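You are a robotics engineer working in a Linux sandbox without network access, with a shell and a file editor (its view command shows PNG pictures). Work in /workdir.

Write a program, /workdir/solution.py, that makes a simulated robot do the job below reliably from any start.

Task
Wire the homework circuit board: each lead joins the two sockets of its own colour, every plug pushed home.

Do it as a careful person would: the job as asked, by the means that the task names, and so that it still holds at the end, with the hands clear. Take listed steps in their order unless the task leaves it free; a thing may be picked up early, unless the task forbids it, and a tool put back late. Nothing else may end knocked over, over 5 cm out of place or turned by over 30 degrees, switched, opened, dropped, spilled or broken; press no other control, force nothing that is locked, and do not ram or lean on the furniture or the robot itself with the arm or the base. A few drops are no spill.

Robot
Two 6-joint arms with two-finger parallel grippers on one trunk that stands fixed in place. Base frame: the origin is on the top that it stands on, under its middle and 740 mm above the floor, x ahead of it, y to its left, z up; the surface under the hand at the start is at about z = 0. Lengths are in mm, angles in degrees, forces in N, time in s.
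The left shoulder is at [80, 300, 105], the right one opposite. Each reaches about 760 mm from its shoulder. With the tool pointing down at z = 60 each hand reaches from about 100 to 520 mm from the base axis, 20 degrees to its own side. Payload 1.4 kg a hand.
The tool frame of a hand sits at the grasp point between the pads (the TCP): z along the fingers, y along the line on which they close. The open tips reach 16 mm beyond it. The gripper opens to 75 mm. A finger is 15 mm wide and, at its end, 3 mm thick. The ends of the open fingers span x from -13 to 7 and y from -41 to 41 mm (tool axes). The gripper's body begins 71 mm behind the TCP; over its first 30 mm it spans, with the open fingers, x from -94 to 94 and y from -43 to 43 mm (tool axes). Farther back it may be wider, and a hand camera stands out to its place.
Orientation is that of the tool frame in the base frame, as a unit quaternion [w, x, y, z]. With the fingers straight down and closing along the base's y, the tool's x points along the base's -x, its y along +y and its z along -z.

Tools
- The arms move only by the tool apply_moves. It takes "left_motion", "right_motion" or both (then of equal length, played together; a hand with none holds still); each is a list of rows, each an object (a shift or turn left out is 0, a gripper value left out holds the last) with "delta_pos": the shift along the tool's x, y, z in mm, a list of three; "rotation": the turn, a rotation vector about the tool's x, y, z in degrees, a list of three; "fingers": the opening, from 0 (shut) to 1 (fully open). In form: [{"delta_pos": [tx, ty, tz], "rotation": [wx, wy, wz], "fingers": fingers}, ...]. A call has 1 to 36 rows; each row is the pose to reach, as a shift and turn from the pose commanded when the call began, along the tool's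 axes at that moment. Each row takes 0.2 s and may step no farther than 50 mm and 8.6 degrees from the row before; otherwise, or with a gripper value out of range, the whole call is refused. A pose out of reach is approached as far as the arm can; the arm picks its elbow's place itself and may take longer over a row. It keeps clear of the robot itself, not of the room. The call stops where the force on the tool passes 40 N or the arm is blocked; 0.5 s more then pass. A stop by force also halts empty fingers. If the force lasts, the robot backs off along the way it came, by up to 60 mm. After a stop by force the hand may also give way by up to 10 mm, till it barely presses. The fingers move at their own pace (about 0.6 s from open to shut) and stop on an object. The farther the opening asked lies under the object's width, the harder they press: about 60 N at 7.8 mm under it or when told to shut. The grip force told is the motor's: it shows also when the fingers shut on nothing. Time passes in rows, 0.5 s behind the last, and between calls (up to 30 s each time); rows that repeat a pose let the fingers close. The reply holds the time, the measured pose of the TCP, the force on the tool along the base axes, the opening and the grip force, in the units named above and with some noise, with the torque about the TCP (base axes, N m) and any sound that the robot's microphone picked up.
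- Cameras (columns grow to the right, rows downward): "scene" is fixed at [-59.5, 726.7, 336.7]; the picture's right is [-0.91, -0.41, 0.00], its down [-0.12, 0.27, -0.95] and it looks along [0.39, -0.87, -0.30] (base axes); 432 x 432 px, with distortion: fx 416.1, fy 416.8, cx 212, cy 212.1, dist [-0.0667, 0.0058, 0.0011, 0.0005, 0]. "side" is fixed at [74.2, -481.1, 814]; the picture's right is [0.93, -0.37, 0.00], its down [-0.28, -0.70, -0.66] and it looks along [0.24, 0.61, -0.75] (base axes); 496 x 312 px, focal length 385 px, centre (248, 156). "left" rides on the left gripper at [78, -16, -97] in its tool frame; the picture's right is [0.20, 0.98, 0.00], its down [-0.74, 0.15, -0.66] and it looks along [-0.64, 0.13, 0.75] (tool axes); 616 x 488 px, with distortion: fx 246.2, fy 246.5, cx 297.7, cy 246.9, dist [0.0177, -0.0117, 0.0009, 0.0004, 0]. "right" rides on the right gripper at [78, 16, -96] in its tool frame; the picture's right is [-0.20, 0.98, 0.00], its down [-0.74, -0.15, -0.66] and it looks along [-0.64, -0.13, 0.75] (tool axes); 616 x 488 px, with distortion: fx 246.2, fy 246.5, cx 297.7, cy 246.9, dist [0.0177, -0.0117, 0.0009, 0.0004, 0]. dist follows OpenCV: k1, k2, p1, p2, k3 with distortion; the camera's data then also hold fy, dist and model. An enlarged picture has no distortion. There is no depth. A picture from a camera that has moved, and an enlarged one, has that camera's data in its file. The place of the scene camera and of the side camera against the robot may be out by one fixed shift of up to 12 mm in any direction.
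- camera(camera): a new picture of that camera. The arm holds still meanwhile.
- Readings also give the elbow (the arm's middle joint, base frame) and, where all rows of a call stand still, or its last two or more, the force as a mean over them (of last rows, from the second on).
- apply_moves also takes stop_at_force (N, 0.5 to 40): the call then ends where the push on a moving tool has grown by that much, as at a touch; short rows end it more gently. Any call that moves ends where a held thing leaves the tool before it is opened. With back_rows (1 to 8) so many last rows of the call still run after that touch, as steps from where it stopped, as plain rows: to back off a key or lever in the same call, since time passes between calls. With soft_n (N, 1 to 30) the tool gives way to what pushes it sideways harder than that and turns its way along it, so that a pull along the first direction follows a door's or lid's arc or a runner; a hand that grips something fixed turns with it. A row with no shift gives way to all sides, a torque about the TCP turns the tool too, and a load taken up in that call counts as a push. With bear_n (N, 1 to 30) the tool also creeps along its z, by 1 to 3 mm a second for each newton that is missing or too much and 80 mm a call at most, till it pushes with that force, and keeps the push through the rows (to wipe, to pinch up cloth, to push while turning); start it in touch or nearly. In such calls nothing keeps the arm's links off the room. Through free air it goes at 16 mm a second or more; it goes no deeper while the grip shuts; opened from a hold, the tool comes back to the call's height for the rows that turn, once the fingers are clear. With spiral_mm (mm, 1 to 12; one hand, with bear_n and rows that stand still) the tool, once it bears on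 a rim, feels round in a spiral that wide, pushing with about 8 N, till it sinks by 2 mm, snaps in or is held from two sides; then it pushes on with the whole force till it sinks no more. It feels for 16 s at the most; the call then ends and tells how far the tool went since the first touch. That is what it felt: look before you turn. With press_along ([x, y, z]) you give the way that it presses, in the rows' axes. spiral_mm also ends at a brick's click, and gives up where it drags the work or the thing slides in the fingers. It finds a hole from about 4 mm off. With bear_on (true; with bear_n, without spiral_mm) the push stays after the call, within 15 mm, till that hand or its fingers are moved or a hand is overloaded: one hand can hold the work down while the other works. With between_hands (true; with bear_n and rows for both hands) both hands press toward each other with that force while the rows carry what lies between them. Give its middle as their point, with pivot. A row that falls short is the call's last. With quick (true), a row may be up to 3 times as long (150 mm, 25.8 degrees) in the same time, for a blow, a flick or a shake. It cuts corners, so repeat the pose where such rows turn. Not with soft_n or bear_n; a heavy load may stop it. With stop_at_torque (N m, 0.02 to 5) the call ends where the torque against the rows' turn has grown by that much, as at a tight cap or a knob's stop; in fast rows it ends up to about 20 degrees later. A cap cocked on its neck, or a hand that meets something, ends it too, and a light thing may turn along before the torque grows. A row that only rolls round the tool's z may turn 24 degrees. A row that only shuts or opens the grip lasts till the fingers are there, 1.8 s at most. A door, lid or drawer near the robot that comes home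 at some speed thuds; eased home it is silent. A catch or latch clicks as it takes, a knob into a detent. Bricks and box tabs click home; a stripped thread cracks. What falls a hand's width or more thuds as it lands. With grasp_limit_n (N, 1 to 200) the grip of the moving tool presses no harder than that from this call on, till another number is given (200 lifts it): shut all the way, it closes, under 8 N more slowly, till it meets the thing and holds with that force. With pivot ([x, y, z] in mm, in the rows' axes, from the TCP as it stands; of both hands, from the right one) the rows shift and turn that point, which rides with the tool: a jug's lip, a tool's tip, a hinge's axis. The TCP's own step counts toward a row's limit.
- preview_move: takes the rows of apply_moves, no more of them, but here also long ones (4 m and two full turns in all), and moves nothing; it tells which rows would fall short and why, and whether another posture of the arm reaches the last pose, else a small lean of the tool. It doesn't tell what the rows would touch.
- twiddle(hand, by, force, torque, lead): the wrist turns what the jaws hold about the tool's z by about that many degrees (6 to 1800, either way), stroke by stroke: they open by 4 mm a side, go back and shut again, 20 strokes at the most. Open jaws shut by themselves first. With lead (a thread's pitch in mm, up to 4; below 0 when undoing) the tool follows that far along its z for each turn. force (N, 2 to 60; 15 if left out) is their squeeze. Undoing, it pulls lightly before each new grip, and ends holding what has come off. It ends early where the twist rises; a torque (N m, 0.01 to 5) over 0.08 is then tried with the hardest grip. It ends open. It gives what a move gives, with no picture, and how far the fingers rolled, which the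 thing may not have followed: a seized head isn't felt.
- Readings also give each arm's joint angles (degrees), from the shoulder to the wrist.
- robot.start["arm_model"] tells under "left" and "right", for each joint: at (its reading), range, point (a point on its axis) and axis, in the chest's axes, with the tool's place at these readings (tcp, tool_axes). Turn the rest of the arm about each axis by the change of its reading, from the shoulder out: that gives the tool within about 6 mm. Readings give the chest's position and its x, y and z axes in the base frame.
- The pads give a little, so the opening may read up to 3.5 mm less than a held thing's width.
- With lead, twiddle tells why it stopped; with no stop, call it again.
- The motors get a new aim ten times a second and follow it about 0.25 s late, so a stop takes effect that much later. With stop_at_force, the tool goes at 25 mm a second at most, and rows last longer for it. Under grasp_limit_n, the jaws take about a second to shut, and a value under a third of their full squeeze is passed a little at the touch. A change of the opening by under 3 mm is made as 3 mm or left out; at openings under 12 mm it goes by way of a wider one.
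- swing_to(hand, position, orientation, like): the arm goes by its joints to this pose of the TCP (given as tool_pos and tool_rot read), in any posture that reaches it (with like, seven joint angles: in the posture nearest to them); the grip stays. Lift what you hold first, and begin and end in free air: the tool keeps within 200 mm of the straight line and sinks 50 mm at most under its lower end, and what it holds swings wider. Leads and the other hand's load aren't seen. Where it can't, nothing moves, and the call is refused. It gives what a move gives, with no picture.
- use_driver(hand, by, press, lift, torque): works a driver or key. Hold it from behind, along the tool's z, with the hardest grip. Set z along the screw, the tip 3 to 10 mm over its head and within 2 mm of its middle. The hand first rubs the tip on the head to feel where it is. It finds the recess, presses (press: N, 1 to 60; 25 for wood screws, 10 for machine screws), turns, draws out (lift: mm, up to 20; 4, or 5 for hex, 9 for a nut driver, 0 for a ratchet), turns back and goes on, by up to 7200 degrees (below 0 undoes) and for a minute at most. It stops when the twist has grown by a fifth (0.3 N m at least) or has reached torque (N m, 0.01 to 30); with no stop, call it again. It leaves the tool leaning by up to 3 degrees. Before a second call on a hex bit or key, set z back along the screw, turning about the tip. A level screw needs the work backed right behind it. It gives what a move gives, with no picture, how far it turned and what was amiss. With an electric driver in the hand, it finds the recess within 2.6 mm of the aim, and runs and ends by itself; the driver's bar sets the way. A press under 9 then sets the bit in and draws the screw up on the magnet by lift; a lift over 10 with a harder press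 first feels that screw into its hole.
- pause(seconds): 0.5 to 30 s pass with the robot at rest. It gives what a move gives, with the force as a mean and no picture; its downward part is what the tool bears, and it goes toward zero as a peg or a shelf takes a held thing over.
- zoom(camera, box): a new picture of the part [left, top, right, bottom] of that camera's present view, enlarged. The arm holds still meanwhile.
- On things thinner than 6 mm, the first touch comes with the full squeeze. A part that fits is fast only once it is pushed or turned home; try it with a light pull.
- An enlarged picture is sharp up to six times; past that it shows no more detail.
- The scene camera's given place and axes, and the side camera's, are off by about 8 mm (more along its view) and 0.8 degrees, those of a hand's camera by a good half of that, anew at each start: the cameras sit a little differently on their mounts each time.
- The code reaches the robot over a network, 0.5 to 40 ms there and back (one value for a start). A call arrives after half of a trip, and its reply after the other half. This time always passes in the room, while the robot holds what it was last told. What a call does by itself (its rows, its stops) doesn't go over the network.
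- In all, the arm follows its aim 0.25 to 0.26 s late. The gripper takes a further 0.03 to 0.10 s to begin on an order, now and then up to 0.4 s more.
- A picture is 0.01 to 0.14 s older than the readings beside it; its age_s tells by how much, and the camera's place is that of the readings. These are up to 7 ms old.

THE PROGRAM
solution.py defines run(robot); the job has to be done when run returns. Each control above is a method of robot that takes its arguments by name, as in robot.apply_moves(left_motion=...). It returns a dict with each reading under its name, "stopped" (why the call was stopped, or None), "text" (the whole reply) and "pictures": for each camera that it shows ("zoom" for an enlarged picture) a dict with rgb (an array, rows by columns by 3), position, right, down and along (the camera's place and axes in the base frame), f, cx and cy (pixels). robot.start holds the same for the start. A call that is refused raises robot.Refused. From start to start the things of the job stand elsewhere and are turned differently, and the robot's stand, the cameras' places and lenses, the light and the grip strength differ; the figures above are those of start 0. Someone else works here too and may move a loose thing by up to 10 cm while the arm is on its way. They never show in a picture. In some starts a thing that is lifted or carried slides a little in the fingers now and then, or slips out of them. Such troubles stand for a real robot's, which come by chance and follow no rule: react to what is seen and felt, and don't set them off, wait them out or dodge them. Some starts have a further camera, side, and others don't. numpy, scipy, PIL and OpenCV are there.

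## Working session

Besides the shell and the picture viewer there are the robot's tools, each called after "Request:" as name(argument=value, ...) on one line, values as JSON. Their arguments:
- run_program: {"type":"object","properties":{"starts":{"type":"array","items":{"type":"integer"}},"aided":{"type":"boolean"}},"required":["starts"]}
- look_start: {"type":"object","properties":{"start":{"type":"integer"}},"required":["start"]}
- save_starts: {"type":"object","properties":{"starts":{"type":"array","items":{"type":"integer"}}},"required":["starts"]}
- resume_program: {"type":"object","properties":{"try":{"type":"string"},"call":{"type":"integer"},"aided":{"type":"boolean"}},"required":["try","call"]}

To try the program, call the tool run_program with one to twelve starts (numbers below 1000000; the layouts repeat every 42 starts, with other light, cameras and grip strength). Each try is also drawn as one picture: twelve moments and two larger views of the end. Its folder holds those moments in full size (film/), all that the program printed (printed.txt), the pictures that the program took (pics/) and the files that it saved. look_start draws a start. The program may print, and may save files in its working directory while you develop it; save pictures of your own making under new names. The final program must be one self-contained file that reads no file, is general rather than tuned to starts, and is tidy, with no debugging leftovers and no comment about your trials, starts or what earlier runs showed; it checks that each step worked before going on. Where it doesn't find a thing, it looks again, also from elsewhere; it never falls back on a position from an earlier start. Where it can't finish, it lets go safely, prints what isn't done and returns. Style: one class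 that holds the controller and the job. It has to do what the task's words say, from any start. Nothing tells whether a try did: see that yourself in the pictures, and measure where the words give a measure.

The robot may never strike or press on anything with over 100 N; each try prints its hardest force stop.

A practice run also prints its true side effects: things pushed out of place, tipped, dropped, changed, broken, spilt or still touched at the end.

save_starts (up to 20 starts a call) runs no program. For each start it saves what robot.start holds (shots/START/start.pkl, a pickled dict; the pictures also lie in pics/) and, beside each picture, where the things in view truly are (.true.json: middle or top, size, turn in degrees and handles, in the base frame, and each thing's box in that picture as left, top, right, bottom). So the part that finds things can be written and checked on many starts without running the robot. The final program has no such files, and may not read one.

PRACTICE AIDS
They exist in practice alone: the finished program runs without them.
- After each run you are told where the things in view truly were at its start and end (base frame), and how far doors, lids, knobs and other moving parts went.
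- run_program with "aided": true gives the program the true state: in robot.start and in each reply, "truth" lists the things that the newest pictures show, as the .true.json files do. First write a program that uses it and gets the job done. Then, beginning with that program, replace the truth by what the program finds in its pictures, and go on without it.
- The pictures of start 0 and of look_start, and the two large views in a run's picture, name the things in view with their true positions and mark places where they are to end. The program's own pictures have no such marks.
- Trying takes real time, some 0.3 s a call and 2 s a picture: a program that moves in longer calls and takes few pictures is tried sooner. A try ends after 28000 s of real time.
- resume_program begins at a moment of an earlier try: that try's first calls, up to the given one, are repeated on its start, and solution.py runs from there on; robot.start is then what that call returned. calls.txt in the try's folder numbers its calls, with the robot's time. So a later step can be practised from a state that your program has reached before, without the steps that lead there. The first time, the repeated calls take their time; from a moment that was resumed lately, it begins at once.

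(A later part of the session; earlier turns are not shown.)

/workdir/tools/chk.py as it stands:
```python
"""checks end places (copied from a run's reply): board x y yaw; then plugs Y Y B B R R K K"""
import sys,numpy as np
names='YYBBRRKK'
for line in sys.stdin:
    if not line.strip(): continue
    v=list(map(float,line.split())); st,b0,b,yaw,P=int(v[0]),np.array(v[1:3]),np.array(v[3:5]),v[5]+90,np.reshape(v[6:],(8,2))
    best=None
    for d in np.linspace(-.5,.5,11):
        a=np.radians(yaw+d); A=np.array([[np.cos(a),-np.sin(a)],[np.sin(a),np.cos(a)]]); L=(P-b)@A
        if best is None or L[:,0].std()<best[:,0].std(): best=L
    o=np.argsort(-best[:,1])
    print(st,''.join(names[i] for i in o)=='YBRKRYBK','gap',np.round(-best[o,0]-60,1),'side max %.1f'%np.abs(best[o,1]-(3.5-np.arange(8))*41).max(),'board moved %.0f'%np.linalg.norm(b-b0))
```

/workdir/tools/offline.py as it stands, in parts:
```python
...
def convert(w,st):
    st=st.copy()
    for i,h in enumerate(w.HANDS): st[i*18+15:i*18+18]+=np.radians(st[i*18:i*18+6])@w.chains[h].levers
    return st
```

```bash
cd /workdir && cat src/50_plugs.py src/60_find.py
```

```text
    # ------------------------------------------------------------------ seeing plugs

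    def hidden(self, view, board=True):
        """The pixels taken up by the hand's own fingers, and by the board and the other arm."""
        pos, rot = view.tool
        pad = self.FINGER_OUTLINE[:5]
        root = np.array([(6, 0, -10.5), (6, 7.2, -10.5), (-29.2, 0, -14), (-29.2, 8, -14), (6, 0, -52), (6, 26, -52),
                         (-60, 0, -45), (-60, 45, -45)])
        solids = [pos + ((part + (0, view.opening / 2, 0)) * (1, side, 1)) @ rot.T
                  for part in (pad, root) for side in (-1, 1)]
        solids.append(pos + self.corners((-95, -80, -71), (0, 80, -56)) @ rot.T)
        if board:
            origin, axes = self.panel()
            boxes = [((0, -171, -44), (100, 171, 37))] + self.FITTINGS + self.plug_boxes()
            solids += [origin + self.corners(low, high) @ axes.T for low, high in boxes]
            other = self.other(view.hand)
            solids += [centre + self.corners([-radius] * 3, [radius] * 3)
                       for centre, radius in zip(*self.arm_balls(other, self.joints(other)))]
        mask = np.zeros(view.rgb.shape[:2], np.uint8)
        for solid in solids:
            local = (np.linspace(solid[:, None], solid, 8).reshape(-1, 3) - view.origin) @ view.axes
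            local = local[local[:, 2] > 0.3 * np.linalg.norm(local, axis=1)]
            if len(local) > 2:
                cv2.fillConvexPoly(mask, cv2.convexHull(np.int32(self.pixels(view, local))), 1)
        return cv2.dilate(mask, np.ones((int(view.lens[0, 0] / 60),) * 2, np.uint8)) > 0

    @staticmethod
    def corners(low, high):
        return np.array(np.meshgrid(*zip(low, high)), float).reshape(3, -1).T

    def paint(self, view, distance, board=True):
        """Gives a view maps of how much each pixel looks like each lead (0 to 1), and of what is hidden."""
        scale = view.lens[0, 0] / distance
        log = cv2.GaussianBlur(view.log, (0, 0), 0.5 + 0.12 * scale)
        tint, hidden, window = self.tint(log)[..., :2], self.hidden(view, board), (int(26 * scale) | 1,) * 2
        dark = cv2.morphologyEx(np.where(hidden, 0, log[..., 0]), cv2.MORPH_CLOSE, np.ones(window)) - log[..., 0]
        pale = ~hidden & (np.abs(tint - (0.1, -0.2)) < 0.3).all(-1) & (dark < 0.4)
        weight = pale.astype(np.float32)[..., None] + np.zeros(2, np.float32)
        usual = np.median(tint[pale], axis=0) if pale.any() else np.zeros(2, np.float32)
        ground = (cv2.blur(tint * weight, window) + 0.05 * usual) / (cv2.blur(weight, window) + 0.05)
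        red, blue = np.moveaxis(tint - ground, -1, 0)
        maps = {"yellow": (-blue - 0.18) / 0.5, "red": (red - 0.3) / 0.55, "blue": (blue - red - 0.4) / 0.8}
        maps = {name: np.clip(level, 0, 1) for name, level in maps.items()}
        # Black plastic is greyer than a shadow on the table, as well as darker.
        black = np.minimum((dark + 4 * np.minimum(blue - red, 0.25) - 0.55) / 0.9, (dark - 0.15) / 0.4)
        fringe = np.ones((2 * int(1 + 0.3 * scale) + 1,) * 2)
        maps["black"] = np.clip(black, 0, 1) * np.clip(1.3 - 3 * cv2.dilate(sum(maps.values()), fringe), 0, 1)
        glint = cv2.getStructuringElement(cv2.MORPH_ELLIPSE, (int(3.5 * scale) | 1,) * 2)
        view.maps = {name: cv2.morphologyEx(level, cv2.MORPH_CLOSE, glint) for name, level in maps.items()}
        view.covers = {name: cv2.dilate(sum(maps.values()) - level, fringe) for name, level in maps.items()}
        view.smooth = log
        view.hidden, view.pale = hidden.astype(np.float32), pale.astype(np.float32)
        return view

    def silhouette(self, centre, axis, eye):
        """Points on the outline of barrels as seen from the eye, and the outward directions there."""
        side = self.unit(np.cross(axis, eye - centre))[..., None, :]
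        axis, centre = axis[..., None, :], centre[..., None, :]
        near = np.cross(side, axis)
        along = np.linspace(-12, 12, 9)[:, None]
        points = [centre + along * axis + sign * self.RADIUS * side for sign in (-1, 1)]
        normals = [sign * side + 0 * along for sign in (-1, 1)]
        for end, angles in ((self.FRONT, np.linspace(-60, 60, 7)), (self.REAR, [-66, -54, -42, 42, 54, 66])):
            angles = np.radians(angles)[:, None]
            sight = self.unit(eye - centre - end * axis)
            facing = (sight * axis).sum(-1, keepdims=True) * np.sign(end)
            bulge = -near * np.where(facing > 0, 1, -1)
            points.append(centre + end * axis + (self.RADIUS - 0.3) * (np.sin(angles) * side + np.cos(angles) * bulge))
            normals.append(self.unit(np.sin(angles) * np.abs(facing) * side
                                     + np.cos(angles) * np.sign(end) * np.cross(sight, side)))
        return np.concatenate(points, -2), np.concatenate(normals, -2)

    def level(self, view, colour, points):
        """How much the view shows a colour at these points, and whether it can tell."""
        pixels = self.project(view, points)
        shown = self.inside(view, pixels) & (self.sample(view.hidden, pixels) < 0.5)
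        return self.sample(view.maps[colour], pixels), shown

    def covered(self, view, colour, points):
        """Whether the view shows another lead at these points, in place of the one of this colour."""
        pixels = self.project(view, points)
        return (self.sample(view.covers[colour], pixels) > 0.6) & (self.sample(view.maps[colour], pixels) < 0.4)

    def outline_score(self, view, colour, centres, axes):
        """How well the outlines of barrels at these poses match the view."""
        points, normals = self.silhouette(centres, axes, view.origin)
        inner, seen = self.level(view, colour, points - 1.8 * normals)
        outer, free = self.level(view, colour, points + 1.8 * normals)
        seen &= ~self.covered(view, colour, points - 1.8 * normals)
        return np.where(seen & free, inner - outer, 0.3).mean(-1)

    def plug_score(self, view, colour, centre, axis):
        """How well plugs at these poses match the view: by their outline, and by a cord at the rear alone."""
        score = self.outline_score(view, colour, centre, axis)
        side = self.unit(np.cross(axis, view.origin - centre))
        centre, axis, side = (vector[..., None, None, :] for vector in (centre, axis, side))
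        along, across = np.array([18, 21, 25, 30, 36, 42])[:, None, None], np.arange(-3, 4, 1.5)[:, None]
        for sign in (-1, 1):
            level, seen = self.level(view, colour, centre + sign * along * axis + across * side)
            score -= 0.3 * sign * np.where(seen, level, 0.4).max(-1).mean(-1)
        return score

    def fit_plug(self, view, colour, centre, axis):
        """Fits the outline of a plug that lies on the table, or on a cord, near this pose."""
        heading, start = self.bearing(axis), np.r_[centre[:2], self.RADIUS]

        def place(change):
            return start + change[:3], self.unit(self.towards(heading + change[3]) + self.UP * np.radians(change[4]))

        change, prior = np.zeros(5), np.diag(np.array([10, 10, 0.7, 20, 1.5]) ** -2)
        for reach in (4.0, 2.5, 1.5):
            points, normals = self.silhouette(*place(change), view.origin)
            offsets = np.linspace(-reach - 0.8, reach + 0.8, 2 * int(5 * reach) + 9)
            levels, seen = self.level(view, colour, points[:, None] + offsets[:, None] * normals[:, None])
            seen &= ~self.covered(view, colour, points - 0.8 * normals)[:, None]
            drop = (levels[:, :-8] - levels[:, 8:]) * seen[:, :-8] * seen[:, 8:]
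            drop *= 1 - 0.3 * np.abs(offsets[4:-4]) / reach
            close = np.abs(np.arange(drop.shape[1]) - drop.argmax(1)[:, None]) <= 6
            weights = np.maximum(drop - 0.6 * drop.max(1, keepdims=True), 0) * close + 1e-9
            sights = self.unit(points + (weights @ offsets[4:-4] / weights.sum(1))[:, None] * normals - view.origin)
            across = self.unit(normals - sights * (normals * sights).sum(1, keepdims=True))
            found = drop.max(1) > 0.2
            for step in range(3):
                miss, jac = self.jacobian(lambda c: ((self.silhouette(*place(c), view.origin)[0] - view.origin)
                                                     * across).sum(1), change)
                weights = 4 * found / (1 + (miss / max(0.6, reach / (1 + step))) ** 2) ** 2
                information = jac.T @ (jac * weights[:, None]) + prior
                change -= np.linalg.solve(information, jac.T @ (weights * miss) + prior @ change)
        centre, axis = place(change)
        found &= np.abs(miss) < max(0.9, 1.4 * np.linalg.norm(centre - view.origin) / view.lens[0, 0])
        return SimpleNamespace(colour=colour, centre=centre, axis=self.unit(axis * (1, 1, 0)), view=view,
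                               support=found.mean(), score=self.plug_score(view, colour, centre, axis),
                               visible=seen[:, len(offsets) // 2].mean())

    def match_plug(self, view, colour, seed):
        """The lying plug that best fits the view round a point, or None if none fits well."""
        heading, along, across = self.combinations(range(0, 360, 10), range(-12, 13, 2), np.arange(-3, 4, 1.5))
        axes = self.towards(heading)
        centres = seed + along[:, None] * axes + across[:, None] * np.cross(self.UP, axes)
        best = self.plug_score(view, colour, centres, axes).argmax()
        plug = self.fit_plug(view, colour, centres[best], axes[best])
        ring = self.project(view, plug.centre + 24 * self.towards(np.arange(0.0, 360, 15)))
        on_table = self.sample(view.pale + 0.5 * view.hidden, ring).mean() > 0.3
        return plug if on_table and plug.score > 0.5 and plug.support > max(0.45, 0.6 * plug.visible) else None

    def spot_plugs(self, view, colours=None):
        """All plugs that lie on the table in a view."""
        found, grid = [], self.table_grid + self.RADIUS * self.UP
        unfit = (self.unit(view.origin - self.table_grid)[..., 2] < 0.33) | (self.obstacle_distance(grid) < 6)
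        for colour in colours or view.maps:
            level, seen = self.level(view, colour, grid)
            depth = cv2.distanceTransform(np.uint8(seen & (level > 0.4)), cv2.DIST_L2, 5) * self.CELL
            depth[unfit] = 0
            for _ in range(8):
                if depth.max() < 4.0:
                    break
                seed = grid[np.unravel_index(depth.argmax(), depth.shape)]
                depth[np.linalg.norm(grid - seed, axis=-1) < 7] = 0
                plug = self.match_plug(view, colour, seed)
                if plug and all(self.segment_distance(plug.centre, other, -22, 22) > 9 for other in found):
                    depth[self.segment_distance(grid, plug, -18, 18) < 8] = 0
                    found.append(plug)
        return found

    def prop(self, plug):
        """How much higher than a flat one a sloping barrel lies."""
        return max(self.PIN_RADIUS - self.TIP * plug.axis[2] - self.RADIUS, 0.0)

    def tip(self, plug):
        return plug.centre + self.TIP * plug.axis

    @staticmethod
    def segment_distance(points, plug, rear, front):
        """Distance from points to a stretch of a plug's axis."""
        along = np.clip((points - plug.centre) @ plug.axis, rear, front)
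        return np.linalg.norm(points - plug.centre - along[..., None] * plug.axis, axis=-1)

    # ------------------------------------------------------------------ finding plugs

    def overlook(self, point, height=150.0, whim=0.0, way=(0.0, 0.0, 0.0)):
        """Gives a view that looks steeply down on a point, best toward a way. Whim varies the camera's stand."""
        heading, tilt, lower, ahead = self.combinations(range(-150, 151, 15), (3, 12), (0, 25, 50), (55, 85, 120))
        rot = self.attitude(heading, tilt)
        pos = point * (1, 1, 0) - ahead[:, None] * self.towards(heading) - rot @ (78, 0, -97) * (1, 1, 0)
        pos[:, 2] = height - lower
        costs = (np.abs(heading - self.state[-1]) / 60 + tilt / 15 + lower / 40 + np.abs(ahead - 85) / 60
                 + whim * self.dice.random(len(tilt)) - ahead * (self.towards(heading) @ way) / 20)
        costs = np.where(self.clearance(pos, rot, self.FULL_OPENING) > 18, costs, np.inf)
        costs = [np.where(self.solve(hand, pos, rot)[1] > 4, costs + 0.8 * self.parked(hand), np.inf)
                 for hand in self.HANDS]
        side, best = np.unravel_index(np.argmin(costs), np.shape(costs))
        if not np.isfinite(costs[side][best]):
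            return None
        hand = self.HANDS[side]
        self.park(self.other(hand))
        route = self.route_to(hand, self.solve(hand, pos[best], rot[best])[0], 100.0, self.FULL_OPENING)
        if route is None:
            return None
        self.glide(hand, route, 35.0, self.FULL_OPENING)
        view = self.snap(hand)
        self.loosen_panel(2.0, 0.7)
        self.see_panel(view)
        return view

    def note_table(self, view):
        """Renews the map of the table and the hints at plugs wherever a view shows the table well."""
        self.paint(view, view.origin[2])

        def shown(points):
            return self.level(view, "black", points)[1] & (self.unit(view.origin - points)[..., 2] > 0.55)

        levels = [self.level(view, colour, self.table_grid + 2 * self.UP)[0] for colour in view.maps]
        self.mess = np.where(shown(self.table_grid), np.max(levels, axis=0), self.mess)
        found = self.spot_plugs(view)
        self.hints = found + [hint for hint in self.hints if not shown(hint.centre[None])[0] and not any(
            plug.colour == hint.colour and np.linalg.norm(plug.centre - hint.centre) < 20 for plug in found)]
        return found

    def inspect(self, view, hint):
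        """The plug that a close look shows near a hint, or None."""
        plugs = [plug for plug in self.spot_plugs(view, [hint.colour])
                 if plug.score > 0.65 and np.linalg.norm(plug.centre - hint.centre) < 28]
        return min(plugs, key=lambda plug: np.linalg.norm(plug.centre - hint.centre), default=None)

    def measure_slope(self, plug):
        """Looks at a plug from its other side too, and gives it its slope if its cord holds it up on its pin."""
        side, sight = np.cross(self.UP, plug.axis), self.unit(plug.view.origin - plug.centre)
        view = self.overlook(plug.centre, way=side * np.sign(side @ sight))
        again = view and self.inspect(self.close_look(view.hand, plug.centre, 55.0), plug)
        if not again:
            return
        axis = np.cross(*(self.unit(np.cross(seen.axis, seen.view.origin - seen.centre)) for seen in (plug, again)))
        spread, axis = np.linalg.norm(axis), self.unit(axis) * np.sign(axis @ plug.axis)
        if spread > 0.3 and axis[2] < -0.35:
            plug.axis = axis
            plug.centre = plug.centre + self.prop(plug) * sight / sight[2]

    def cord_pieces(self, view, colour):
        """The straight pieces of a cord with no other lead beside them, put on the table and described like plugs."""
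        self.note_table(view)
        level, shown = self.level(view, colour, self.table_grid + 2 * self.UP)
        cells, pieces = self.table_grid[shown & (level > 0.6)], []
        for cell in cells[::max(len(cells) // 400, 4)]:
            near = cells[np.linalg.norm(cells - cell, axis=1) < 14]
            spread, ways = np.linalg.eigh(np.cov(near.T, bias=True))
            across = near.mean(0) + np.outer(np.arange(-15, 16), np.cross(self.UP, ways[:, 2]))
            if spread[1] < 5 and spread[2] > 45 and not self.covered(view, colour, across).any():
                pieces.append(SimpleNamespace(colour=colour, centre=near.mean(0), axis=ways[:, 2], view=view))
        return pieces

    def overhung(self, point):
        """Whether the cord of a plug in a socket may hang over a point of the table."""
        origin, axes = self.panel()
        ahead, along, _ = (point - origin) @ axes
        return ahead > -130 and any(abs(along - self.SOCKETS[index, 1]) < 20 for index in self.seated)

    def find_cord(self, colour, point):
        """Free pieces of a cord on the table, as two views agree on their places; the nearest to a point first."""
        views = [self.overlook(point + self.panel()[1] @ (-60, aside, 0), whim=1.0) for aside in (-40, 40)]
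        first, second = (self.cord_pieces(view, colour) if view else [] for view in views)
        pieces = [piece for piece in second if not self.overhung(piece.centre)
                  and any(np.linalg.norm(piece.centre - seen.centre) < 6 for seen in first)]
        return sorted(pieces, key=lambda piece: np.linalg.norm(piece.centre - point))

    def urgent(self, plug):
        """Whether a loose plug should go first, as it lies where one in a socket could come to hang over it."""
        origin, axes = self.panel()
        return self.setbacks[plug.colour] < 2 and bool((np.abs((plug.centre - origin) @ axes)[:2] < (70, 190)).all())

    def survey_foot(self):
        """Looks for plugs all along the foot of the panel."""
        for along in (-120, 0, 120):
            origin, axes = self.panel()
            view = self.overlook(origin + axes @ (-45, along, 0))
            if view:
                self.note_table(view)

    def search_points(self):
        """Places to look down on, one after another, so that the whole table is seen."""
        origin, axes = self.panel()
        before = [origin + axes @ (-120, along, 0) for along in (90, -110)]
        beside = [origin + axes @ (30, along, 0) for along in (260, -260)]
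        spread = [(200, 180, 0), (230, -90, 0), (300, 350, 0), (330, -240, 0), (110, 110, 0), (110, -110, 0)]
        return before + [np.array(point, float) for point in spread] + beside

    def find_plugs(self, colour):
        """Looks round till it has seen loose plugs of a colour from close by, or the whole table and the sockets."""
        points, visited = self.search_points(), []
        while True:
            hinted = [hint for hint in self.hints if hint.colour == colour
                      and sum(np.linalg.norm(hint.centre - seen) < 45 for seen in visited) < 2]
            hint = max(hinted, key=lambda hint: hint.score + 3 * self.urgent(hint), default=None)
            if not (hint or points):
                for index in self.free_sockets(colour):
                    self.check_sockets([index])
                return []
            visited.append(hint.centre if hint else points.pop(0) * (1, 1, 0))
            view = self.overlook(visited[-1], whim=min(len(visited) - 1 + self.setbacks[colour], 3) / 2)
            if view is None:
                continue
            near = [seen for seen in self.note_table(view)
                    if seen.colour == colour and self.unit(view.origin - seen.centre)[2] > 0.7]
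            if hint and all(np.linalg.norm(seen.centre - hint.centre) > 28 for seen in near):
                near.append(hint)
            plugs = [self.inspect(self.close_look(view.hand, seen.centre, 55.0), seen)
                     for seen in sorted(near, key=lambda seen: -seen.score)[:4]]
            self.hints = [old for old in self.hints if not any(old is seen for seen in near)]
            plugs = sorted(filter(None, plugs), key=lambda plug: -plug.score)[:len(self.free_sockets(colour))]
            self.hints += plugs
            if plugs:
                return plugs
```

Request:
run_program(starts=[246,247,248,249,250,251,252,253,254,255,256,257])

```text
start 246: the program ran to its end; ended at 1009 s after 696 calls; force stops 0; side effects: none; picture: runs/081_start246/film.png
truly, at the start (base frame, mm): yellow test lead middle [250.0, 93.0, 5.0]; yellow banana plug middle [198.0, 212.0, 6.0], turned 14.0 degrees; yellow banana plug middle [239.0, 222.0, 6.0], turned 14.0 degrees; blue test lead middle [295.0, 86.0, 5.0]; blue banana plug middle [273.0, 212.0, 6.0], turned 0.0 degrees; blue banana plug middle [313.0, 212.0, 6.0], turned 0.0 degrees; red test lead middle [326.0, -165.0, 5.0]; red banana plug middle [221.0, -218.0, 6.0], turned 107.0 degrees; red banana plug middle [210.0, -179.0, 6.0], turned 107.0 degrees; black test lead middle [354.0, 92.0, 4.0]; black banana plug middle [340.0, 211.0, 6.0], turned 0.0 degrees; black banana plug middle [381.0, 211.0, 6.0], turned 0.0 degrees; homework circuit board middle [506.0, 92.0, 62.0], turned -107.0 degrees; yellow fish t-shirt middle [476.0, 628.0, 32.0], its own corners (two of the hem, then the upper outer ends) [[458.0, 619.0, 21.0], [479.0, 613.0, 1.0], [495.0, 688.0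, 1.0], [500.0, 523.0, 8.0]], the middle of its top edge [538.0, 624.0, 1.0], 19% lying open
truly, at the end (base frame, mm): yellow test lead middle [371.0, 171.0, 25.0]; yellow banana plug middle [432.0, 52.0, 45.0], turned -108.0 degrees; yellow banana plug middle [496.0, 246.0, 45.0], turned -108.0 degrees; blue test lead middle [359.0, 139.0, 25.0]; blue banana plug middle [419.0, 13.0, 45.0], turned -103.0 degrees; blue banana plug middle [483.0, 208.0, 45.0], turned 65.0 degrees; red test lead middle [352.0, 158.0, 24.0]; red banana plug middle [445.0, 91.0, 45.0], turned 72.0 degrees; red banana plug middle [470.0, 169.0, 45.0], turned -108.0 degrees; black test lead middle [342.0, 76.0, 32.0]; black banana plug middle [406.0, -26.0, 45.0], turned -108.0 degrees; black banana plug middle [458.0, 130.0, 45.0], turned -105.0 degrees; yellow fish t-shirt middle [476.0, 628.0, 32.0], its own corners (two of the hem, then the upper outer ends) [[458.0, 619.0, 21.0], [479.0, 613.0, 1.0], [495.0, 688.0, 1.0], [500.0, 523.0, 8.0]], the middle of its top edge [538.0, 624.0, 1.0], 19% lying open; homework circuit board middle [508.0, 91.0, 62.0], turned -108.0 degrees

start 247: the program ran to its end; ended at 981 s after 695 calls; force stops 0; side effects: none; picture: runs/081_start247/film.png
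truly, at the start (base frame, mm): yellow test lead middle [131.0, 35.0, 5.0]; yellow banana plug middle [105.0, 162.0, 6.0], turned 0.0 degrees; yellow banana plug middle [146.0, 162.0, 6.0], turned 0.0 degrees; blue test lead middle [189.0, 36.0, 5.0]; blue banana plug middle [171.0, 162.0, 6.0], turned 0.0 degrees; blue banana plug middle [213.0, 162.0, 7.0], turned 5.0 degrees; red test lead middle [267.0, -277.0, 5.0]; red banana plug middle [150.0, -264.0, 6.0], turned 74.0 degrees; red banana plug middle [162.0, -225.0, 6.0], turned 74.0 degrees; black test lead middle [212.0, 129.0, 4.0]; black banana plug middle [251.0, 244.0, 6.0], turned -29.0 degrees; black banana plug middle [286.0, 224.0, 6.0], turned -29.0 degrees; homework circuit board middle [402.0, 39.0, 62.0], turned -94.0 degrees; yellow fish t-shirt middle [376.0, 578.0, 32.0], its own corners (two of the hem, then the upper outer ends) [[358.0, 569.0, 21.0], [379.0, 563.0, 1.0], [395.0, 638.0, 1.0], [400.0, 473.0, 8.0]], the middle of its top edge [438.0, 574.0, 1.0], 19% lying open
truly, at the end (base frame, mm): yellow test lead middle [229.0, 84.0, 27.0]; yellow banana plug middle [353.0, 186.0, 45.0], turned -94.0 degrees; yellow banana plug middle [339.0, -18.0, 45.0], turned -93.0 degrees; blue test lead middle [278.0, 26.0, 26.0]; blue banana plug middle [351.0, 145.0, 45.0], turned -93.0 degrees; blue banana plug middle [336.0, -59.0, 45.0], turned -94.0 degrees; red test lead middle [314.0, 80.0, 56.0]; red banana plug middle [342.0, 23.0, 45.0], turned 85.0 degrees; red banana plug middle [348.0, 105.0, 45.0], turned -94.0 degrees; black test lead middle [247.0, -8.0, 22.0]; black banana plug middle [333.0, -100.0, 45.0], turned 84.0 degrees; black banana plug middle [345.0, 64.0,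 45.0], turned 83.0 degrees; yellow fish t-shirt middle [376.0, 578.0, 32.0], its own corners (two of the hem, then the upper outer ends) [[358.0, 569.0, 21.0], [379.0, 563.0, 1.0], [395.0, 638.0, 1.0], [400.0, 473.0, 8.0]], the middle of its top edge [438.0, 574.0, 1.0], 19% lying open; homework circuit board middle [403.0, 39.0, 62.0], turned -94.0 degrees

start 248: the program ran to its end; ended at 1233 s after 859 calls; force stops 0; side effects: none; picture: runs/081_start248/film.png
truly, at the start (base frame, mm): yellow test lead middle [164.0, 59.0, 6.0]; yellow banana plug middle [149.0, 186.0, 6.0], turned 0.0 degrees; yellow banana plug middle [189.0, 186.0, 6.0], turned 0.0 degrees; blue test lead middle [280.0, 116.0, 4.0]; blue banana plug middle [250.0, 241.0, 6.0], turned 3.0 degrees; blue banana plug middle [291.0, 243.0, 6.0], turned 4.0 degrees; red test lead middle [328.0, -242.0, 5.0]; red banana plug middle [211.0, -234.0, 6.0], turned 77.0 degrees; red banana plug middle [221.0, -195.0, 6.0], turned 77.0 degrees; black test lead middle [300.0, 7.0, 4.0]; black banana plug middle [278.0, 124.0, 6.0], turned 4.0 degrees; black banana plug middle [320.0, 127.0, 6.0], turned 5.0 degrees; homework circuit board middle [455.0, 82.0, 62.0], turned -72.0 degrees; yellow fish t-shirt middle [426.0, 578.0, 32.0], its own corners (two of the hem, then the upper outer ends) [[408.0, 569.0, 21.0], [429.0, 563.0, 1.0], [445.0, 638.0, 1.0], [450.0, 473.0, 8.0]], the middle of its top edge [488.0, 574.0, 1.0], 19% lying open
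truly, at the end (base frame, mm): yellow test lead middle [277.0, 62.0, 26.0]; yellow banana plug middle [353.0, 199.0, 45.0], turned -71.0 degrees; yellow banana plug middle [418.0, 5.0, 45.0], turned -71.0 degrees; blue test lead middle [300.0, 12.0, 27.0]; blue banana plug middle [366.0, 160.0, 45.0], turned 108.0 degrees; blue banana plug middle [431.0, -34.0, 45.0], turned -71.0 degrees; red test lead middle [328.0, 46.0, 42.0]; red banana plug middle [405.0, 43.0, 45.0], turned -71.0 degrees; red banana plug middle [379.0, 121.0, 45.0], turned -72.0 degrees; black test lead middle [313.0, -26.0, 20.0]; black banana plug middle [392.0, 82.0, 45.0], turned -71.0 degrees; black banana plug middle [444.0, -73.0, 45.0], turned -71.0 degrees; yellow fish t-shirt middle [426.0, 578.0, 32.0], its own corners (two of the hem, then the upper outer ends) [[408.0, 569.0, 21.0], [429.0, 563.0, 1.0], [445.0, 638.0, 1.0], [450.0, 473.0, 8.0]], the middle of its top edge [488.0, 574.0, 1.0], 19% lying open; homework circuit board middle [456.0, 82.0, 62.0], turned -72.0 degrees
the fingers did not close on the blue plug
the blue plug is not where it was seen
the pin of the yellow plug did not meet the panel

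start 249: the program ran to its end; ended at 1081 s after 732 calls; force stops 0; side effects: none; picture: runs/081_start249/film.png
truly, at the start (base frame, mm): yellow test lead middle [163.0, 85.0, 6.0]; yellow banana plug middle [150.0, 212.0, 6.0], turned -1.0 degrees; yellow banana plug middle [190.0, 211.0, 6.0], turned -1.0 degrees; blue test lead middle [237.0, 86.0, 5.0]; blue banana plug middle [221.0, 212.0, 6.0], turned 0.0 degrees; blue banana plug middle [261.0, 212.0, 6.0], turned 0.0 degrees; red test lead middle [259.0, -151.0, 5.0]; red banana plug middle [162.0, -216.0, 6.0], turned 115.0 degrees; red banana plug middle [145.0, -179.0, 6.0], turned 114.0 degrees; black test lead middle [310.0, 46.0, 3.0]; black banana plug middle [290.0, 164.0, 6.0], turned 3.0 degrees; black banana plug middle [332.0, 166.0, 6.0], turned 3.0 degrees; homework circuit board middle [439.0, 102.0, 62.0], turned -98.0 degrees; yellow fish t-shirt middle [426.0, 628.0, 32.0], its own corners (two of the hem, then the upper outer ends) [[408.0, 619.0, 21.0], [429.0, 613.0, 1.0], [445.0, 688.0, 1.0], [450.0, 523.0, 8.0]], the middle of its top edge [488.0, 624.0, 1.0], 19% lying open
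truly, at the end (base frame, mm): yellow test lead middle [270.0, 158.0, 28.0]; yellow banana plug middle [400.0, 252.0, 45.0], turned -98.0 degrees; yellow banana plug middle [372.0, 49.0, 45.0], turned -98.0 degrees; blue test lead middle [283.0, 121.0, 29.0]; blue banana plug middle [366.0, 9.0, 45.0], turned -97.0 degrees; blue banana plug middle [395.0, 212.0, 45.0], turned 79.0 degrees; red test lead middle [337.0, 130.0, 49.0]; red banana plug middle [377.0, 90.0, 45.0], turned 82.0 degrees; red banana plug middle [389.0, 171.0, 45.0], turned -98.0 degrees; black test lead middle [262.0, 63.0, 22.0]; black banana plug middle [383.0, 130.0, 45.0], turned 53.0 degrees; black banana plug middle [360.0, -32.0, 45.0], turned -97.0 degrees; yellow fish t-shirt middle [426.0, 628.0, 32.0], its own corners (two of the hem, then the upper outer ends) [[408.0, 619.0, 21.0], [429.0, 613.0, 1.0], [445.0, 688.0, 1.0], [450.0, 523.0, 8.0]], the middle of its top edge [488.0, 624.0, 1.0], 19% lying open; homework circuit board middle [440.0, 102.0, 62.0], turned -98.0 degrees
the red plug did not go into its socket

start 250: the program ran to its end; ended at 998 s after 694 calls; force stops 0; side effects: none; picture: runs/081_start250/film.png
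truly, at the start (base frame, mm): yellow test lead middle [161.0, 161.0, 6.0]; yellow banana plug middle [150.0, 288.0, 6.0], turned -2.0 degrees; yellow banana plug middle [190.0, 287.0, 6.0], turned -2.0 degrees; blue test lead middle [237.0, 86.0, 4.0]; blue banana plug middle [221.0, 212.0, 6.0], turned 0.0 degrees; blue banana plug middle [263.0, 212.0, 6.0], turned 0.0 degrees; red test lead middle [330.0, -168.0, 5.0]; red banana plug middle [214.0, -183.0, 6.0], turned 88.0 degrees; red banana plug middle [216.0, -142.0, 6.0], turned 88.0 degrees; black test lead middle [297.0, 121.0, 5.0]; black banana plug middle [302.0, 240.0, 6.0], turned -8.0 degrees; black banana plug middle [341.0, 234.0, 6.0], turned -8.0 degrees; homework circuit board middle [463.0, 124.0, 62.0], turned -95.0 degrees; yellow fish t-shirt middle [426.0, 628.0, 32.0], its own corners (two of the hem, then the upper outer ends) [[408.0, 619.0, 21.0], [429.0, 613.0, 1.0], [445.0, 688.0, 1.0], [450.0, 523.0, 8.0]], the middle of its top edge [488.0, 624.0, 1.0], 19% lying open
truly, at the end (base frame, mm): yellow test lead middle [291.0, 174.0, 26.0]; yellow banana plug middle [415.0, 272.0, 45.0], turned -94.0 degrees; yellow banana plug middle [399.0, 68.0, 45.0], turned -94.0 degrees; blue test lead middle [310.0, 133.0, 23.0]; blue banana plug middle [396.0, 27.0, 45.0], turned -94.0 degrees; blue banana plug middle [412.0, 231.0, 45.0], turned 83.0 degrees; red test lead middle [296.0, 154.0, 23.0]; red banana plug middle [402.0, 109.0, 45.0], turned 86.0 degrees; red banana plug middle [409.0, 190.0, 45.0], turned -95.0 degrees; black test lead middle [305.0, 76.0, 26.0]; black banana plug middle [392.0, -14.0, 45.0], turned -94.0 degrees; black banana plug middle [405.0, 149.0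, 45.0], turned -94.0 degrees; homework circuit board middle [464.0, 124.0, 62.0], turned -95.0 degrees
the red plug cannot be pushed in as it is held

start 251: the program ran to its end; ended at 1039 s after 721 calls; force stops 0; side effects: none; picture: runs/081_start251/film.png
truly, at the start (base frame, mm): yellow test lead middle [213.0, 89.0, 6.0]; yellow banana plug middle [198.0, 215.0, 6.0], turned 0.0 degrees; yellow banana plug middle [239.0, 215.0, 6.0], turned 0.0 degrees; blue test lead middle [276.0, 90.0, 6.0]; blue banana plug middle [268.0, 217.0, 6.0], turned -4.0 degrees; blue banana plug middle [310.0, 214.0, 6.0], turned -4.0 degrees; red test lead middle [354.0, -128.0, 5.0]; red banana plug middle [265.0, -203.0, 6.0], turned 121.0 degrees; red banana plug middle [244.0, -169.0, 6.0], turned 121.0 degrees; black test lead middle [373.0, 92.0, 3.0]; black banana plug middle [352.0, 209.0, 6.0], turned 3.0 degrees; black banana plug middle [394.0, 212.0, 6.0], turned 4.0 degrees; homework circuit board middle [499.0, 120.0, 62.0], turned -87.0 degrees; yellow fish t-shirt middle [476.0, 628.0, 32.0], its own corners (two of the hem, then the upper outer ends) [[458.0, 619.0, 21.0], [479.0, 613.0, 1.0], [495.0, 688.0, 1.0], [500.0, 523.0, 8.0]], the middle of its top edge [538.0, 624.0, 1.0], 19% lying open
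truly, at the end (base frame, mm): yellow test lead middle [322.0, 145.0, 26.0]; yellow banana plug middle [432.0, 260.0, 45.0], turned -87.0 degrees; yellow banana plug middle [442.0, 56.0, 45.0], turned -87.0 degrees; blue test lead middle [337.0, 110.0, 28.0]; blue banana plug middle [444.0, 15.0, 45.0], turned -86.0 degrees; blue banana plug middle [434.0, 220.0, 45.0], turned 92.0 degrees; red test lead middle [369.0, 93.0, 44.0]; red banana plug middle [436.0, 179.0, 45.0], turned 92.0 degrees; red banana plug middle [440.0, 97.0, 45.0], turned -88.0 degrees; black test lead middle [348.0, 50.0, 24.0]; black banana plug middle [446.0, -26.0, 45.0], turned -87.0 degrees; black banana plug middle [438.0, 138.0, 45.0], turned -87.0 degrees; yellow fish t-shirt middle [476.0, 628.0, 32.0], its own corners (two of the hem, then the upper outer ends) [[458.0, 619.0, 21.0], [479.0, 613.0, 1.0], [495.0, 688.0, 1.0], [500.0, 523.0, 8.0]], the middle of its top edge [538.0, 624.0, 1.0], 19% lying open; homework circuit board middle [499.0, 120.0, 62.0], turned -87.0 degrees

start 252: the program ran to its end; ended at 958 s after 656 calls; force stops 0; side effects: none; picture: runs/081_start252/film.png
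truly, at the start (base frame, mm): yellow test lead middle [212.0, 104.0, 6.0]; yellow banana plug middle [201.0, 231.0, 6.0], turned -1.0 degrees; yellow banana plug middle [242.0, 230.0, 6.0], turned -1.0 degrees; blue test lead middle [286.0, 86.0, 4.0]; blue banana plug middle [271.0, 212.0, 6.0], turned 0.0 degrees; blue banana plug middle [312.0, 212.0, 6.0], turned 0.0 degrees; red test lead middle [391.0, -26.0, 4.0]; red banana plug middle [300.0, -99.0, 6.0], turned 122.0 degrees; red banana plug middle [279.0, -64.0, 6.0], turned 122.0 degrees; black test lead middle [352.0, 93.0, 4.0]; black banana plug middle [346.0, 212.0, 6.0], turned -3.0 degrees; black banana plug middle [386.0, 210.0, 6.0], turned -3.0 degrees; homework circuit board middle [520.0, 115.0, 62.0], turned -82.0 degrees; yellow fish t-shirt middle [476.0, 628.0, 32.0], its own corners (two of the hem, then the upper outer ends) [[458.0, 619.0, 21.0], [479.0, 613.0, 1.0], [495.0, 688.0, 1.0], [500.0, 523.0, 8.0]], the middle of its top edge [538.0, 624.0, 1.0], 19% lying open
truly, at the end (base frame, mm): yellow test lead middle [343.0, 127.0, 28.0]; yellow banana plug middle [445.0, 250.0, 45.0], turned -82.0 degrees; yellow banana plug middle [471.0, 46.0, 45.0], turned -82.0 degrees; blue test lead middle [357.0, 95.0, 27.0]; blue banana plug middle [476.0, 6.0, 45.0], turned -82.0 degrees; blue banana plug middle [451.0, 209.0, 45.0], turned 97.0 degrees; red test lead middle [397.0, 84.0, 39.0]; red banana plug middle [456.0, 168.0, 45.0], turned -83.0 degrees; red banana plug middle [466.0, 87.0, 45.0], turned -83.0 degrees; black test lead middle [360.0, 39.0, 24.0]; black banana plug middle [461.0, 128.0, 45.0], turned -81.0 degrees; black banana plug middle [481.0, -35.0, 45.0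], turned -82.0 degrees; yellow fish t-shirt middle [476.0, 628.0, 32.0], its own corners (two of the hem, then the upper outer ends) [[458.0, 619.0, 21.0], [479.0, 613.0, 1.0], [495.0, 688.0, 1.0], [500.0, 523.0, 8.0]], the middle of its top edge [538.0, 624.0, 1.0], 19% lying open; homework circuit board middle [523.0, 115.0, 62.0], turned -83.0 degrees

start 253: the program ran to its end; ended at 1193 s after 831 calls; force stops 0; side effects: none; picture: runs/081_start253/film.png
truly, at the start (base frame, mm): yellow test lead middle [205.0, 155.0, 5.0]; yellow banana plug middle [165.0, 278.0, 6.0], turned 7.0 degrees; yellow banana plug middle [206.0, 283.0, 6.0], turned 7.0 degrees; blue test lead middle [272.0, 171.0, 5.0]; blue banana plug middle [264.0, 296.0, 6.0], turned -3.0 degrees; blue banana plug middle [305.0, 294.0, 6.0], turned -2.0 degrees; red test lead middle [332.0, -189.0, 5.0]; black test lead middle [257.0, 97.0, 5.0]; black banana plug middle [291.0, 211.0, 6.0], turned -22.0 degrees; black banana plug middle [328.0, 195.0, 6.0], turned -22.0 degrees; homework circuit board middle [466.0, 117.0, 62.0], turned -107.0 degrees; yellow fish t-shirt middle [426.0, 628.0, 32.0], its own corners (two of the hem, then the upper outer ends) [[408.0, 619.0, 21.0], [429.0, 613.0, 1.0], [445.0, 688.0, 1.0], [450.0, 523.0, 8.0]], the middle of its top edge [488.0, 624.0, 1.0], 19% lying open
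truly, at the end (base frame, mm): yellow test lead middle [325.0, 199.0, 28.0]; yellow banana plug middle [471.0, 267.0, 45.0], turned -108.0 degrees; yellow banana plug middle [407.0, 73.0, 45.0], turned -107.0 degrees; blue test lead middle [316.0, 164.0, 25.0]; blue banana plug middle [458.0, 228.0, 45.0], turned -108.0 degrees; blue banana plug middle [394.0, 34.0, 45.0], turned -108.0 degrees; red test lead middle [381.0, 153.0, 27.0]; red banana plug middle [420.0, 111.0, 45.0], turned -108.0 degrees; red banana plug middle [445.0, 189.0, 45.0], turned -108.0 degrees; black test lead middle [333.0, 67.0, 26.0]; black banana plug middle [432.0, 150.0, 45.0], turned -108.0 degrees; black banana plug middle [381.0, -5.0, 45.0], turned -108.0 degrees; yellow fish t-shirt middle [426.0, 628.0, 32.0], its own corners (two of the hem, then the upper outer ends) [[408.0, 619.0, 21.0], [429.0, 613.0, 1.0], [445.0, 688.0, 1.0], [450.0, 523.0, 8.0]], the middle of its top edge [488.0, 624.0, 1.0], 19% lying open; homework circuit board middle [483.0, 112.0, 62.0], turned -108.0 degrees
truly, parts that move: pink sewing box right lid wing turns from 90 (shut) to 0 (open) degrees: 0 at the start, 0 to 0 on the way, 0 at the end; pink sewing box lid turns from 90 (shut) to 0 (open) degrees: 0 at the start, 0 to 0 on the way, 0 at the end

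start 254: the program ran to its end; ended at 1026 s after 706 calls; force stops 0; side effects: none; picture: runs/081_start254/film.png
truly, at the start (base frame, mm): yellow test lead middle [167.0, 85.0, 6.0]; yellow banana plug middle [153.0, 212.0, 6.0], turned 0.0 degrees; yellow banana plug middle [193.0, 212.0, 6.0], turned 0.0 degrees; blue test lead middle [237.0, 86.0, 4.0]; blue banana plug middle [221.0, 212.0, 6.0], turned 0.0 degrees; blue banana plug middle [263.0, 212.0, 6.0], turned 0.0 degrees; red test lead middle [252.0, -237.0, 5.0]; red banana plug middle [139.0, -207.0, 6.0], turned 66.0 degrees; red banana plug middle [155.0, -170.0, 6.0], turned 66.0 degrees; black test lead middle [286.0, 155.0, 7.0]; black banana plug middle [303.0, 273.0, 6.0], turned -15.0 degrees; black banana plug middle [342.0, 262.0, 6.0], turned -15.0 degrees; homework circuit board middle [448.0, 159.0, 62.0], turned -84.0 degrees; yellow fish t-shirt middle [426.0, 628.0, 32.0], its own corners (two of the hem, then the upper outer ends) [[408.0, 619.0, 21.0], [429.0, 613.0, 1.0], [445.0, 688.0, 1.0], [450.0, 523.0, 8.0]], the middle of its top edge [488.0, 624.0, 1.0], 19% lying open
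truly, at the end (base frame, mm): yellow test lead middle [275.0, 178.0, 27.0]; yellow banana plug middle [383.0, 298.0, 45.0], turned -86.0 degrees; yellow banana plug middle [397.0, 94.0, 45.0], turned -86.0 degrees; blue test lead middle [282.0, 154.0, 29.0]; blue banana plug middle [386.0, 258.0, 45.0], turned 93.0 degrees; blue banana plug middle [399.0, 53.0, 45.0], turned 93.0 degrees; red test lead middle [280.0, 156.0, 29.0]; red banana plug middle [388.0, 217.0, 45.0], turned -86.0 degrees; red banana plug middle [394.0, 135.0, 45.0], turned -86.0 degrees; black test lead middle [303.0, 88.0, 24.0]; black banana plug middle [402.0, 12.0, 45.0], turned -86.0 degrees; black banana plug middle [391.0, 176.0, 45.0], turned -85.0 degrees; homework circuit board middle [452.0, 159.0, 62.0], turned -86.0 degrees

start 255: the program ran to its end; ended at 990 s after 697 calls; force stops 0; side effects: none; picture: runs/081_start255/film.png
truly, at the start (base frame, mm): yellow test lead middle [226.0, 56.0, 5.0]; yellow banana plug middle [201.0, 182.0, 6.0], turned 2.0 degrees; yellow banana plug middle [243.0, 184.0, 6.0], turned 2.0 degrees; blue test lead middle [272.0, 121.0, 5.0]; blue banana plug middle [290.0, 248.0, 6.0], turned -19.0 degrees; blue banana plug middle [327.0, 235.0, 6.0], turned -19.0 degrees; red test lead middle [381.0, -256.0, 5.0]; red banana plug middle [264.0, -263.0, 6.0], turned 84.0 degrees; black test lead middle [354.0, 41.0, 3.0]; black banana plug middle [331.0, 158.0, 6.0], turned 4.0 degrees; black banana plug middle [372.0, 161.0, 6.0], turned 4.0 degrees; homework circuit board middle [476.0, 68.0, 62.0], turned -96.0 degrees; yellow fish t-shirt middle [476.0, 578.0, 32.0], its own corners (two of the hem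, then the upper outer ends) [[458.0, 569.0, 21.0], [479.0, 563.0, 1.0], [495.0, 638.0, 1.0], [500.0, 473.0, 8.0]], the middle of its top edge [538.0, 574.0, 1.0], 19% lying open
truly, at the end (base frame, mm): yellow test lead middle [306.0, 118.0, 25.0]; yellow banana plug middle [431.0, 216.0, 45.0], turned -94.0 degrees; yellow banana plug middle [410.0, 13.0, 45.0], turned -96.0 degrees; blue test lead middle [327.0, 71.0, 23.0]; blue banana plug middle [406.0, -28.0, 45.0], turned 84.0 degrees; blue banana plug middle [427.0, 176.0, 45.0], turned -94.0 degrees; red test lead middle [386.0, 104.0, 62.0]; red banana plug middle [414.0, 53.0, 45.0], turned -94.0 degrees; red banana plug middle [423.0, 135.0, 45.0], turned -96.0 degrees; black test lead middle [301.0, 11.0, 23.0]; black banana plug middle [418.0, 94.0, 45.0], turned -96.0 degrees; black banana plug middle [402.0, -69.0, 45.0], turned -95.0 degrees; yellow fish t-shirt middle [476.0, 578.0, 32.0], its own corners (two of the hem, then the upper outer ends) [[458.0, 569.0, 21.0], [479.0, 563.0, 1.0], [495.0, 638.0, 1.0], [500.0, 473.0, 8.0]], the middle of its top edge [538.0, 574.0, 1.0], 19% lying open; homework circuit board middle [476.0, 68.0, 62.0], turned -96.0 degrees
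the blue plug is not where it was seen

start 256: the program ran to its end; ended at 1050 s after 728 calls; force stops 0; side effects: none; picture: runs/081_start256/film.png
truly, at the start (base frame, mm): yellow test lead middle [217.0, 159.0, 7.0]; yellow banana plug middle [159.0, 274.0, 6.0], turned 18.0 degrees; yellow banana plug middle [198.0, 286.0, 6.0], turned 18.0 degrees; blue test lead middle [247.0, 80.0, 6.0]; blue banana plug middle [214.0, 204.0, 6.0], turned 4.0 degrees; blue banana plug middle [255.0, 207.0, 6.0], turned 4.0 degrees; red test lead middle [290.0, -210.0, 5.0]; red banana plug middle [174.0, -197.0, 6.0], turned 74.0 degrees; red banana plug middle [185.0, -158.0, 6.0], turned 74.0 degrees; black test lead middle [285.0, 81.0, 3.0]; black banana plug middle [295.0, 201.0, 6.0], turned -13.0 degrees; black banana plug middle [334.0, 191.0, 6.0], turned -13.0 degrees; homework circuit board middle [446.0, 170.0, 62.0], turned -79.0 degrees; yellow fish t-shirt middle [426.0, 628.0, 32.0], its own corners (two of the hem, then the upper outer ends) [[408.0, 619.0, 21.0], [429.0, 613.0, 1.0], [445.0, 688.0, 1.0], [450.0, 523.0, 8.0]], the middle of its top edge [488.0, 624.0, 1.0], 19% lying open
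truly, at the end (base frame, mm): yellow test lead middle [267.0, 171.0, 24.0]; yellow banana plug middle [360.0, 299.0, 45.0], turned -79.0 degrees; yellow banana plug middle [399.0, 98.0, 45.0], turned -79.0 degrees; blue test lead middle [298.0, 138.0, 23.0]; blue banana plug middle [406.0, 58.0, 45.0], turned -79.0 degrees; blue banana plug middle [368.0, 259.0, 45.0], turned 99.0 degrees; red test lead middle [284.0, 160.0, 25.0]; red banana plug middle [391.0, 138.0, 45.0], turned -79.0 degrees; red banana plug middle [376.0, 219.0, 45.0], turned 101.0 degrees; black test lead middle [306.0, 79.0, 28.0]; black banana plug middle [414.0, 18.0, 45.0], turned -77.0 degrees; black banana plug middle [383.0, 178.0, 45.0], turned 98.0 degrees; homework circuit board middle [446.0, 170.0, 62.0], turned -79.0 degrees
the right hand was stopped in row 4 (right hand): the held thing left the tool; the commanded pose is now the measured one

start 257: the program ran to its end; ended at 1024 s after 723 calls; force stops 0; side effects: none; picture: runs/081_start257/film.png
truly, at the start (base frame, mm): yellow test lead middle [169.0, 85.0, 5.0]; yellow banana plug middle [153.0, 212.0, 6.0], turned 0.0 degrees; yellow banana plug middle [195.0, 212.0, 6.0], turned 0.0 degrees; blue test lead middle [236.0, 169.0, 7.0]; blue banana plug middle [255.0, 295.0, 6.0], turned -16.0 degrees; blue banana plug middle [294.0, 283.0, 6.0], turned -16.0 degrees; red test lead middle [262.0, -170.0, 5.0]; red banana plug middle [145.0, -180.0, 6.0], turned 86.0 degrees; red banana plug middle [148.0, -140.0, 6.0], turned 86.0 degrees; black test lead middle [333.0, 65.0, 3.0]; black banana plug middle [291.0, 177.0, 6.0], turned 14.0 degrees; black banana plug middle [332.0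, 187.0, 6.0], turned 14.0 degrees; homework circuit board middle [449.0, 154.0, 62.0], turned -90.0 degrees; yellow fish t-shirt middle [426.0, 628.0, 32.0], its own corners (two of the hem, then the upper outer ends) [[408.0, 619.0, 21.0], [429.0, 613.0, 1.0], [445.0, 688.0, 1.0], [450.0, 523.0, 8.0]], the middle of its top edge [488.0, 624.0, 1.0], 19% lying open
truly, at the end (base frame, mm): yellow test lead middle [275.0, 201.0, 24.0]; yellow banana plug middle [388.0, 297.0, 45.0], turned -89.0 degrees; yellow banana plug middle [389.0, 92.0, 45.0], turned -89.0 degrees; blue test lead middle [278.0, 144.0, 20.0]; blue banana plug middle [388.0, 256.0, 45.0], turned -89.0 degrees; blue banana plug middle [390.0, 51.0, 45.0], turned -90.0 degrees; red test lead middle [280.0, 165.0, 30.0]; red banana plug middle [388.0, 215.0, 45.0], turned -89.0 degrees; red banana plug middle [389.0, 133.0, 45.0], turned 90.0 degrees; black test lead middle [278.0, 94.0, 25.0]; black banana plug middle [389.0, 174.0, 45.0], turned -90.0 degrees; black banana plug middle [390.0, 10.0, 45.0], turned -89.0 degrees; yellow fish t-shirt middle [426.0, 628.0, 32.0], its own corners (two of the hem, then the upper outer ends) [[408.0, 619.0, 21.0], [429.0, 613.0, 1.0], [445.0, 688.0, 1.0], [450.0, 523.0, 8.0]], the middle of its top edge [488.0, 624.0, 1.0], 19% lying open; homework circuit board middle [449.0, 154.0, 62.0], turned -90.0 degrees
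the right hand was stopped in row 4 (right hand): the held thing left the tool; the commanded pose is now the measured one
```

```bash
cd /workdir && python tools/chk.py <<'EOF'
246 506 92 508 91 -108 432 52 496 246 419 13 483 208 445 91 470 169 406 -26 458 130
247 402 39 403 39 -94 353 186 339 -18 351 145 336 -59 342 23 348 105 333 -100 345 64
248 455 82 456 82 -72 353 199 418 5 366 160 431 -34 405 43 379 121 392 82 444 -73
249 439 102 440 102 -98 400 252 372 49 366 9 395 212 377 90 389 171 383 130 360 -32
250 463 124 464 124 -95 415 272 399 68 396 27 412 231 402 109 409 190 392 -14 405 149
251 499 120 499 120 -87 432 260 442 56 444 15 434 220 436 179 440 97 446 -26 438 138
252 520 115 523 115 -83 445 250 471 46 476 6 451 209 456 168 466 87 461 128 481 -35
253 466 117 483 112 -108 471 267 407 73 458 228 394 34 420 111 445 189 432 150 381 -5
254 448 159 452 159 -86 383 298 397 94 386 258 399 53 388 217 394 135 402 12 391 176
255 476 68 476 68 -96 431 216 410 13 406 -28 427 176 414 53 423 135 418 94 402 -69
256 446 170 446 170 -79 360 299 399 98 406 58 368 259 391 138 376 219 414 18 383 178
257 449 154 449 154 -90 388 297 389 92 388 256 390 51 388 215 389 133 389 174 390 10
EOF
python - <<'EOF'
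from PIL import Image, ImageDraw
import glob
ims=[]
for s in range(246,258):
    f=sorted(glob.glob(f'runs/081_start{s}/film/11_*.png'))[0]
    im=Image.open(f).convert('RGB').crop((120,0,520,400)); ImageDraw.Draw(im).text((4,4),str(s),fill=(255,255,0)); ims.append(im)
w,h=ims[0].size
M=Image.new('RGB',(w*4,h*3))
for i,im in enumerate(ims): M.paste(im,((i%4)*w,(i//4)*h))
M.save('viz/end081.png')
EOF
cmp solution.py runs/081_start246/solution.py && cmp solution.py runs/079_start234/solution.py && echo same
grep -n -i -E "stop|left the" runs/081_start256/calls.txt runs/081_start257/calls.txt runs/079_start238/calls.txt | head
```

```text
246 True gap [-0.2  0.3  0.5 -0.3 -0.2  0.   0.2  0.4] side max 0.9 board moved 2
247 True gap [ 0.4 -0.6 -0.4 -0.4 -0.3 -0.2 -0.2 -0.1] side max 0.5 board moved 1
248 True gap [0.6 0.6 0.6 0.7 0.7 0.5 0.5 0.6] side max 0.5 board moved 1
249 True gap [ 0.5 -0.1  0.1  0.3  0.7 -0.   0.3  0.6] side max 0.7 board moved 1
250 True gap [0.7 0.4 0.1 0.8 0.6 0.3 0.  0.7] side max 0.6 board moved 1
251 True gap [0.1 0.  0.  0.  0.1 0.1 0.1 0.1] side max 0.6 board moved 0
252 True gap [ 0.7 -0.2 -0.1 -0.1  0.   0.1  0.1  0.2] side max 0.6 board moved 3
253 True gap [ 0.1  0.2  0.3  0.4 -0.5 -0.1  0.   0.1] side max 0.6 board moved 18
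254 True gap [-0.4 -0.7  0.  -0.3 -0.5 -0.8 -0.1 -0.4] side max 0.7 board moved 4
255 True gap [-0.  -0.2 -0.4  0.4  0.1 -0.  -0.2 -0.5] side max 0.9 board moved 0
256 True gap [ 0.3 -0.1 -0.4  0.4  0.  -0.3  0.3 -0.1] side max 0.8 board moved 0
257 True gap [ 0.   0.3  0.6 -0.1  0.1  0.4 -0.3  0. ] side max 0.1 board moved 0
same
```

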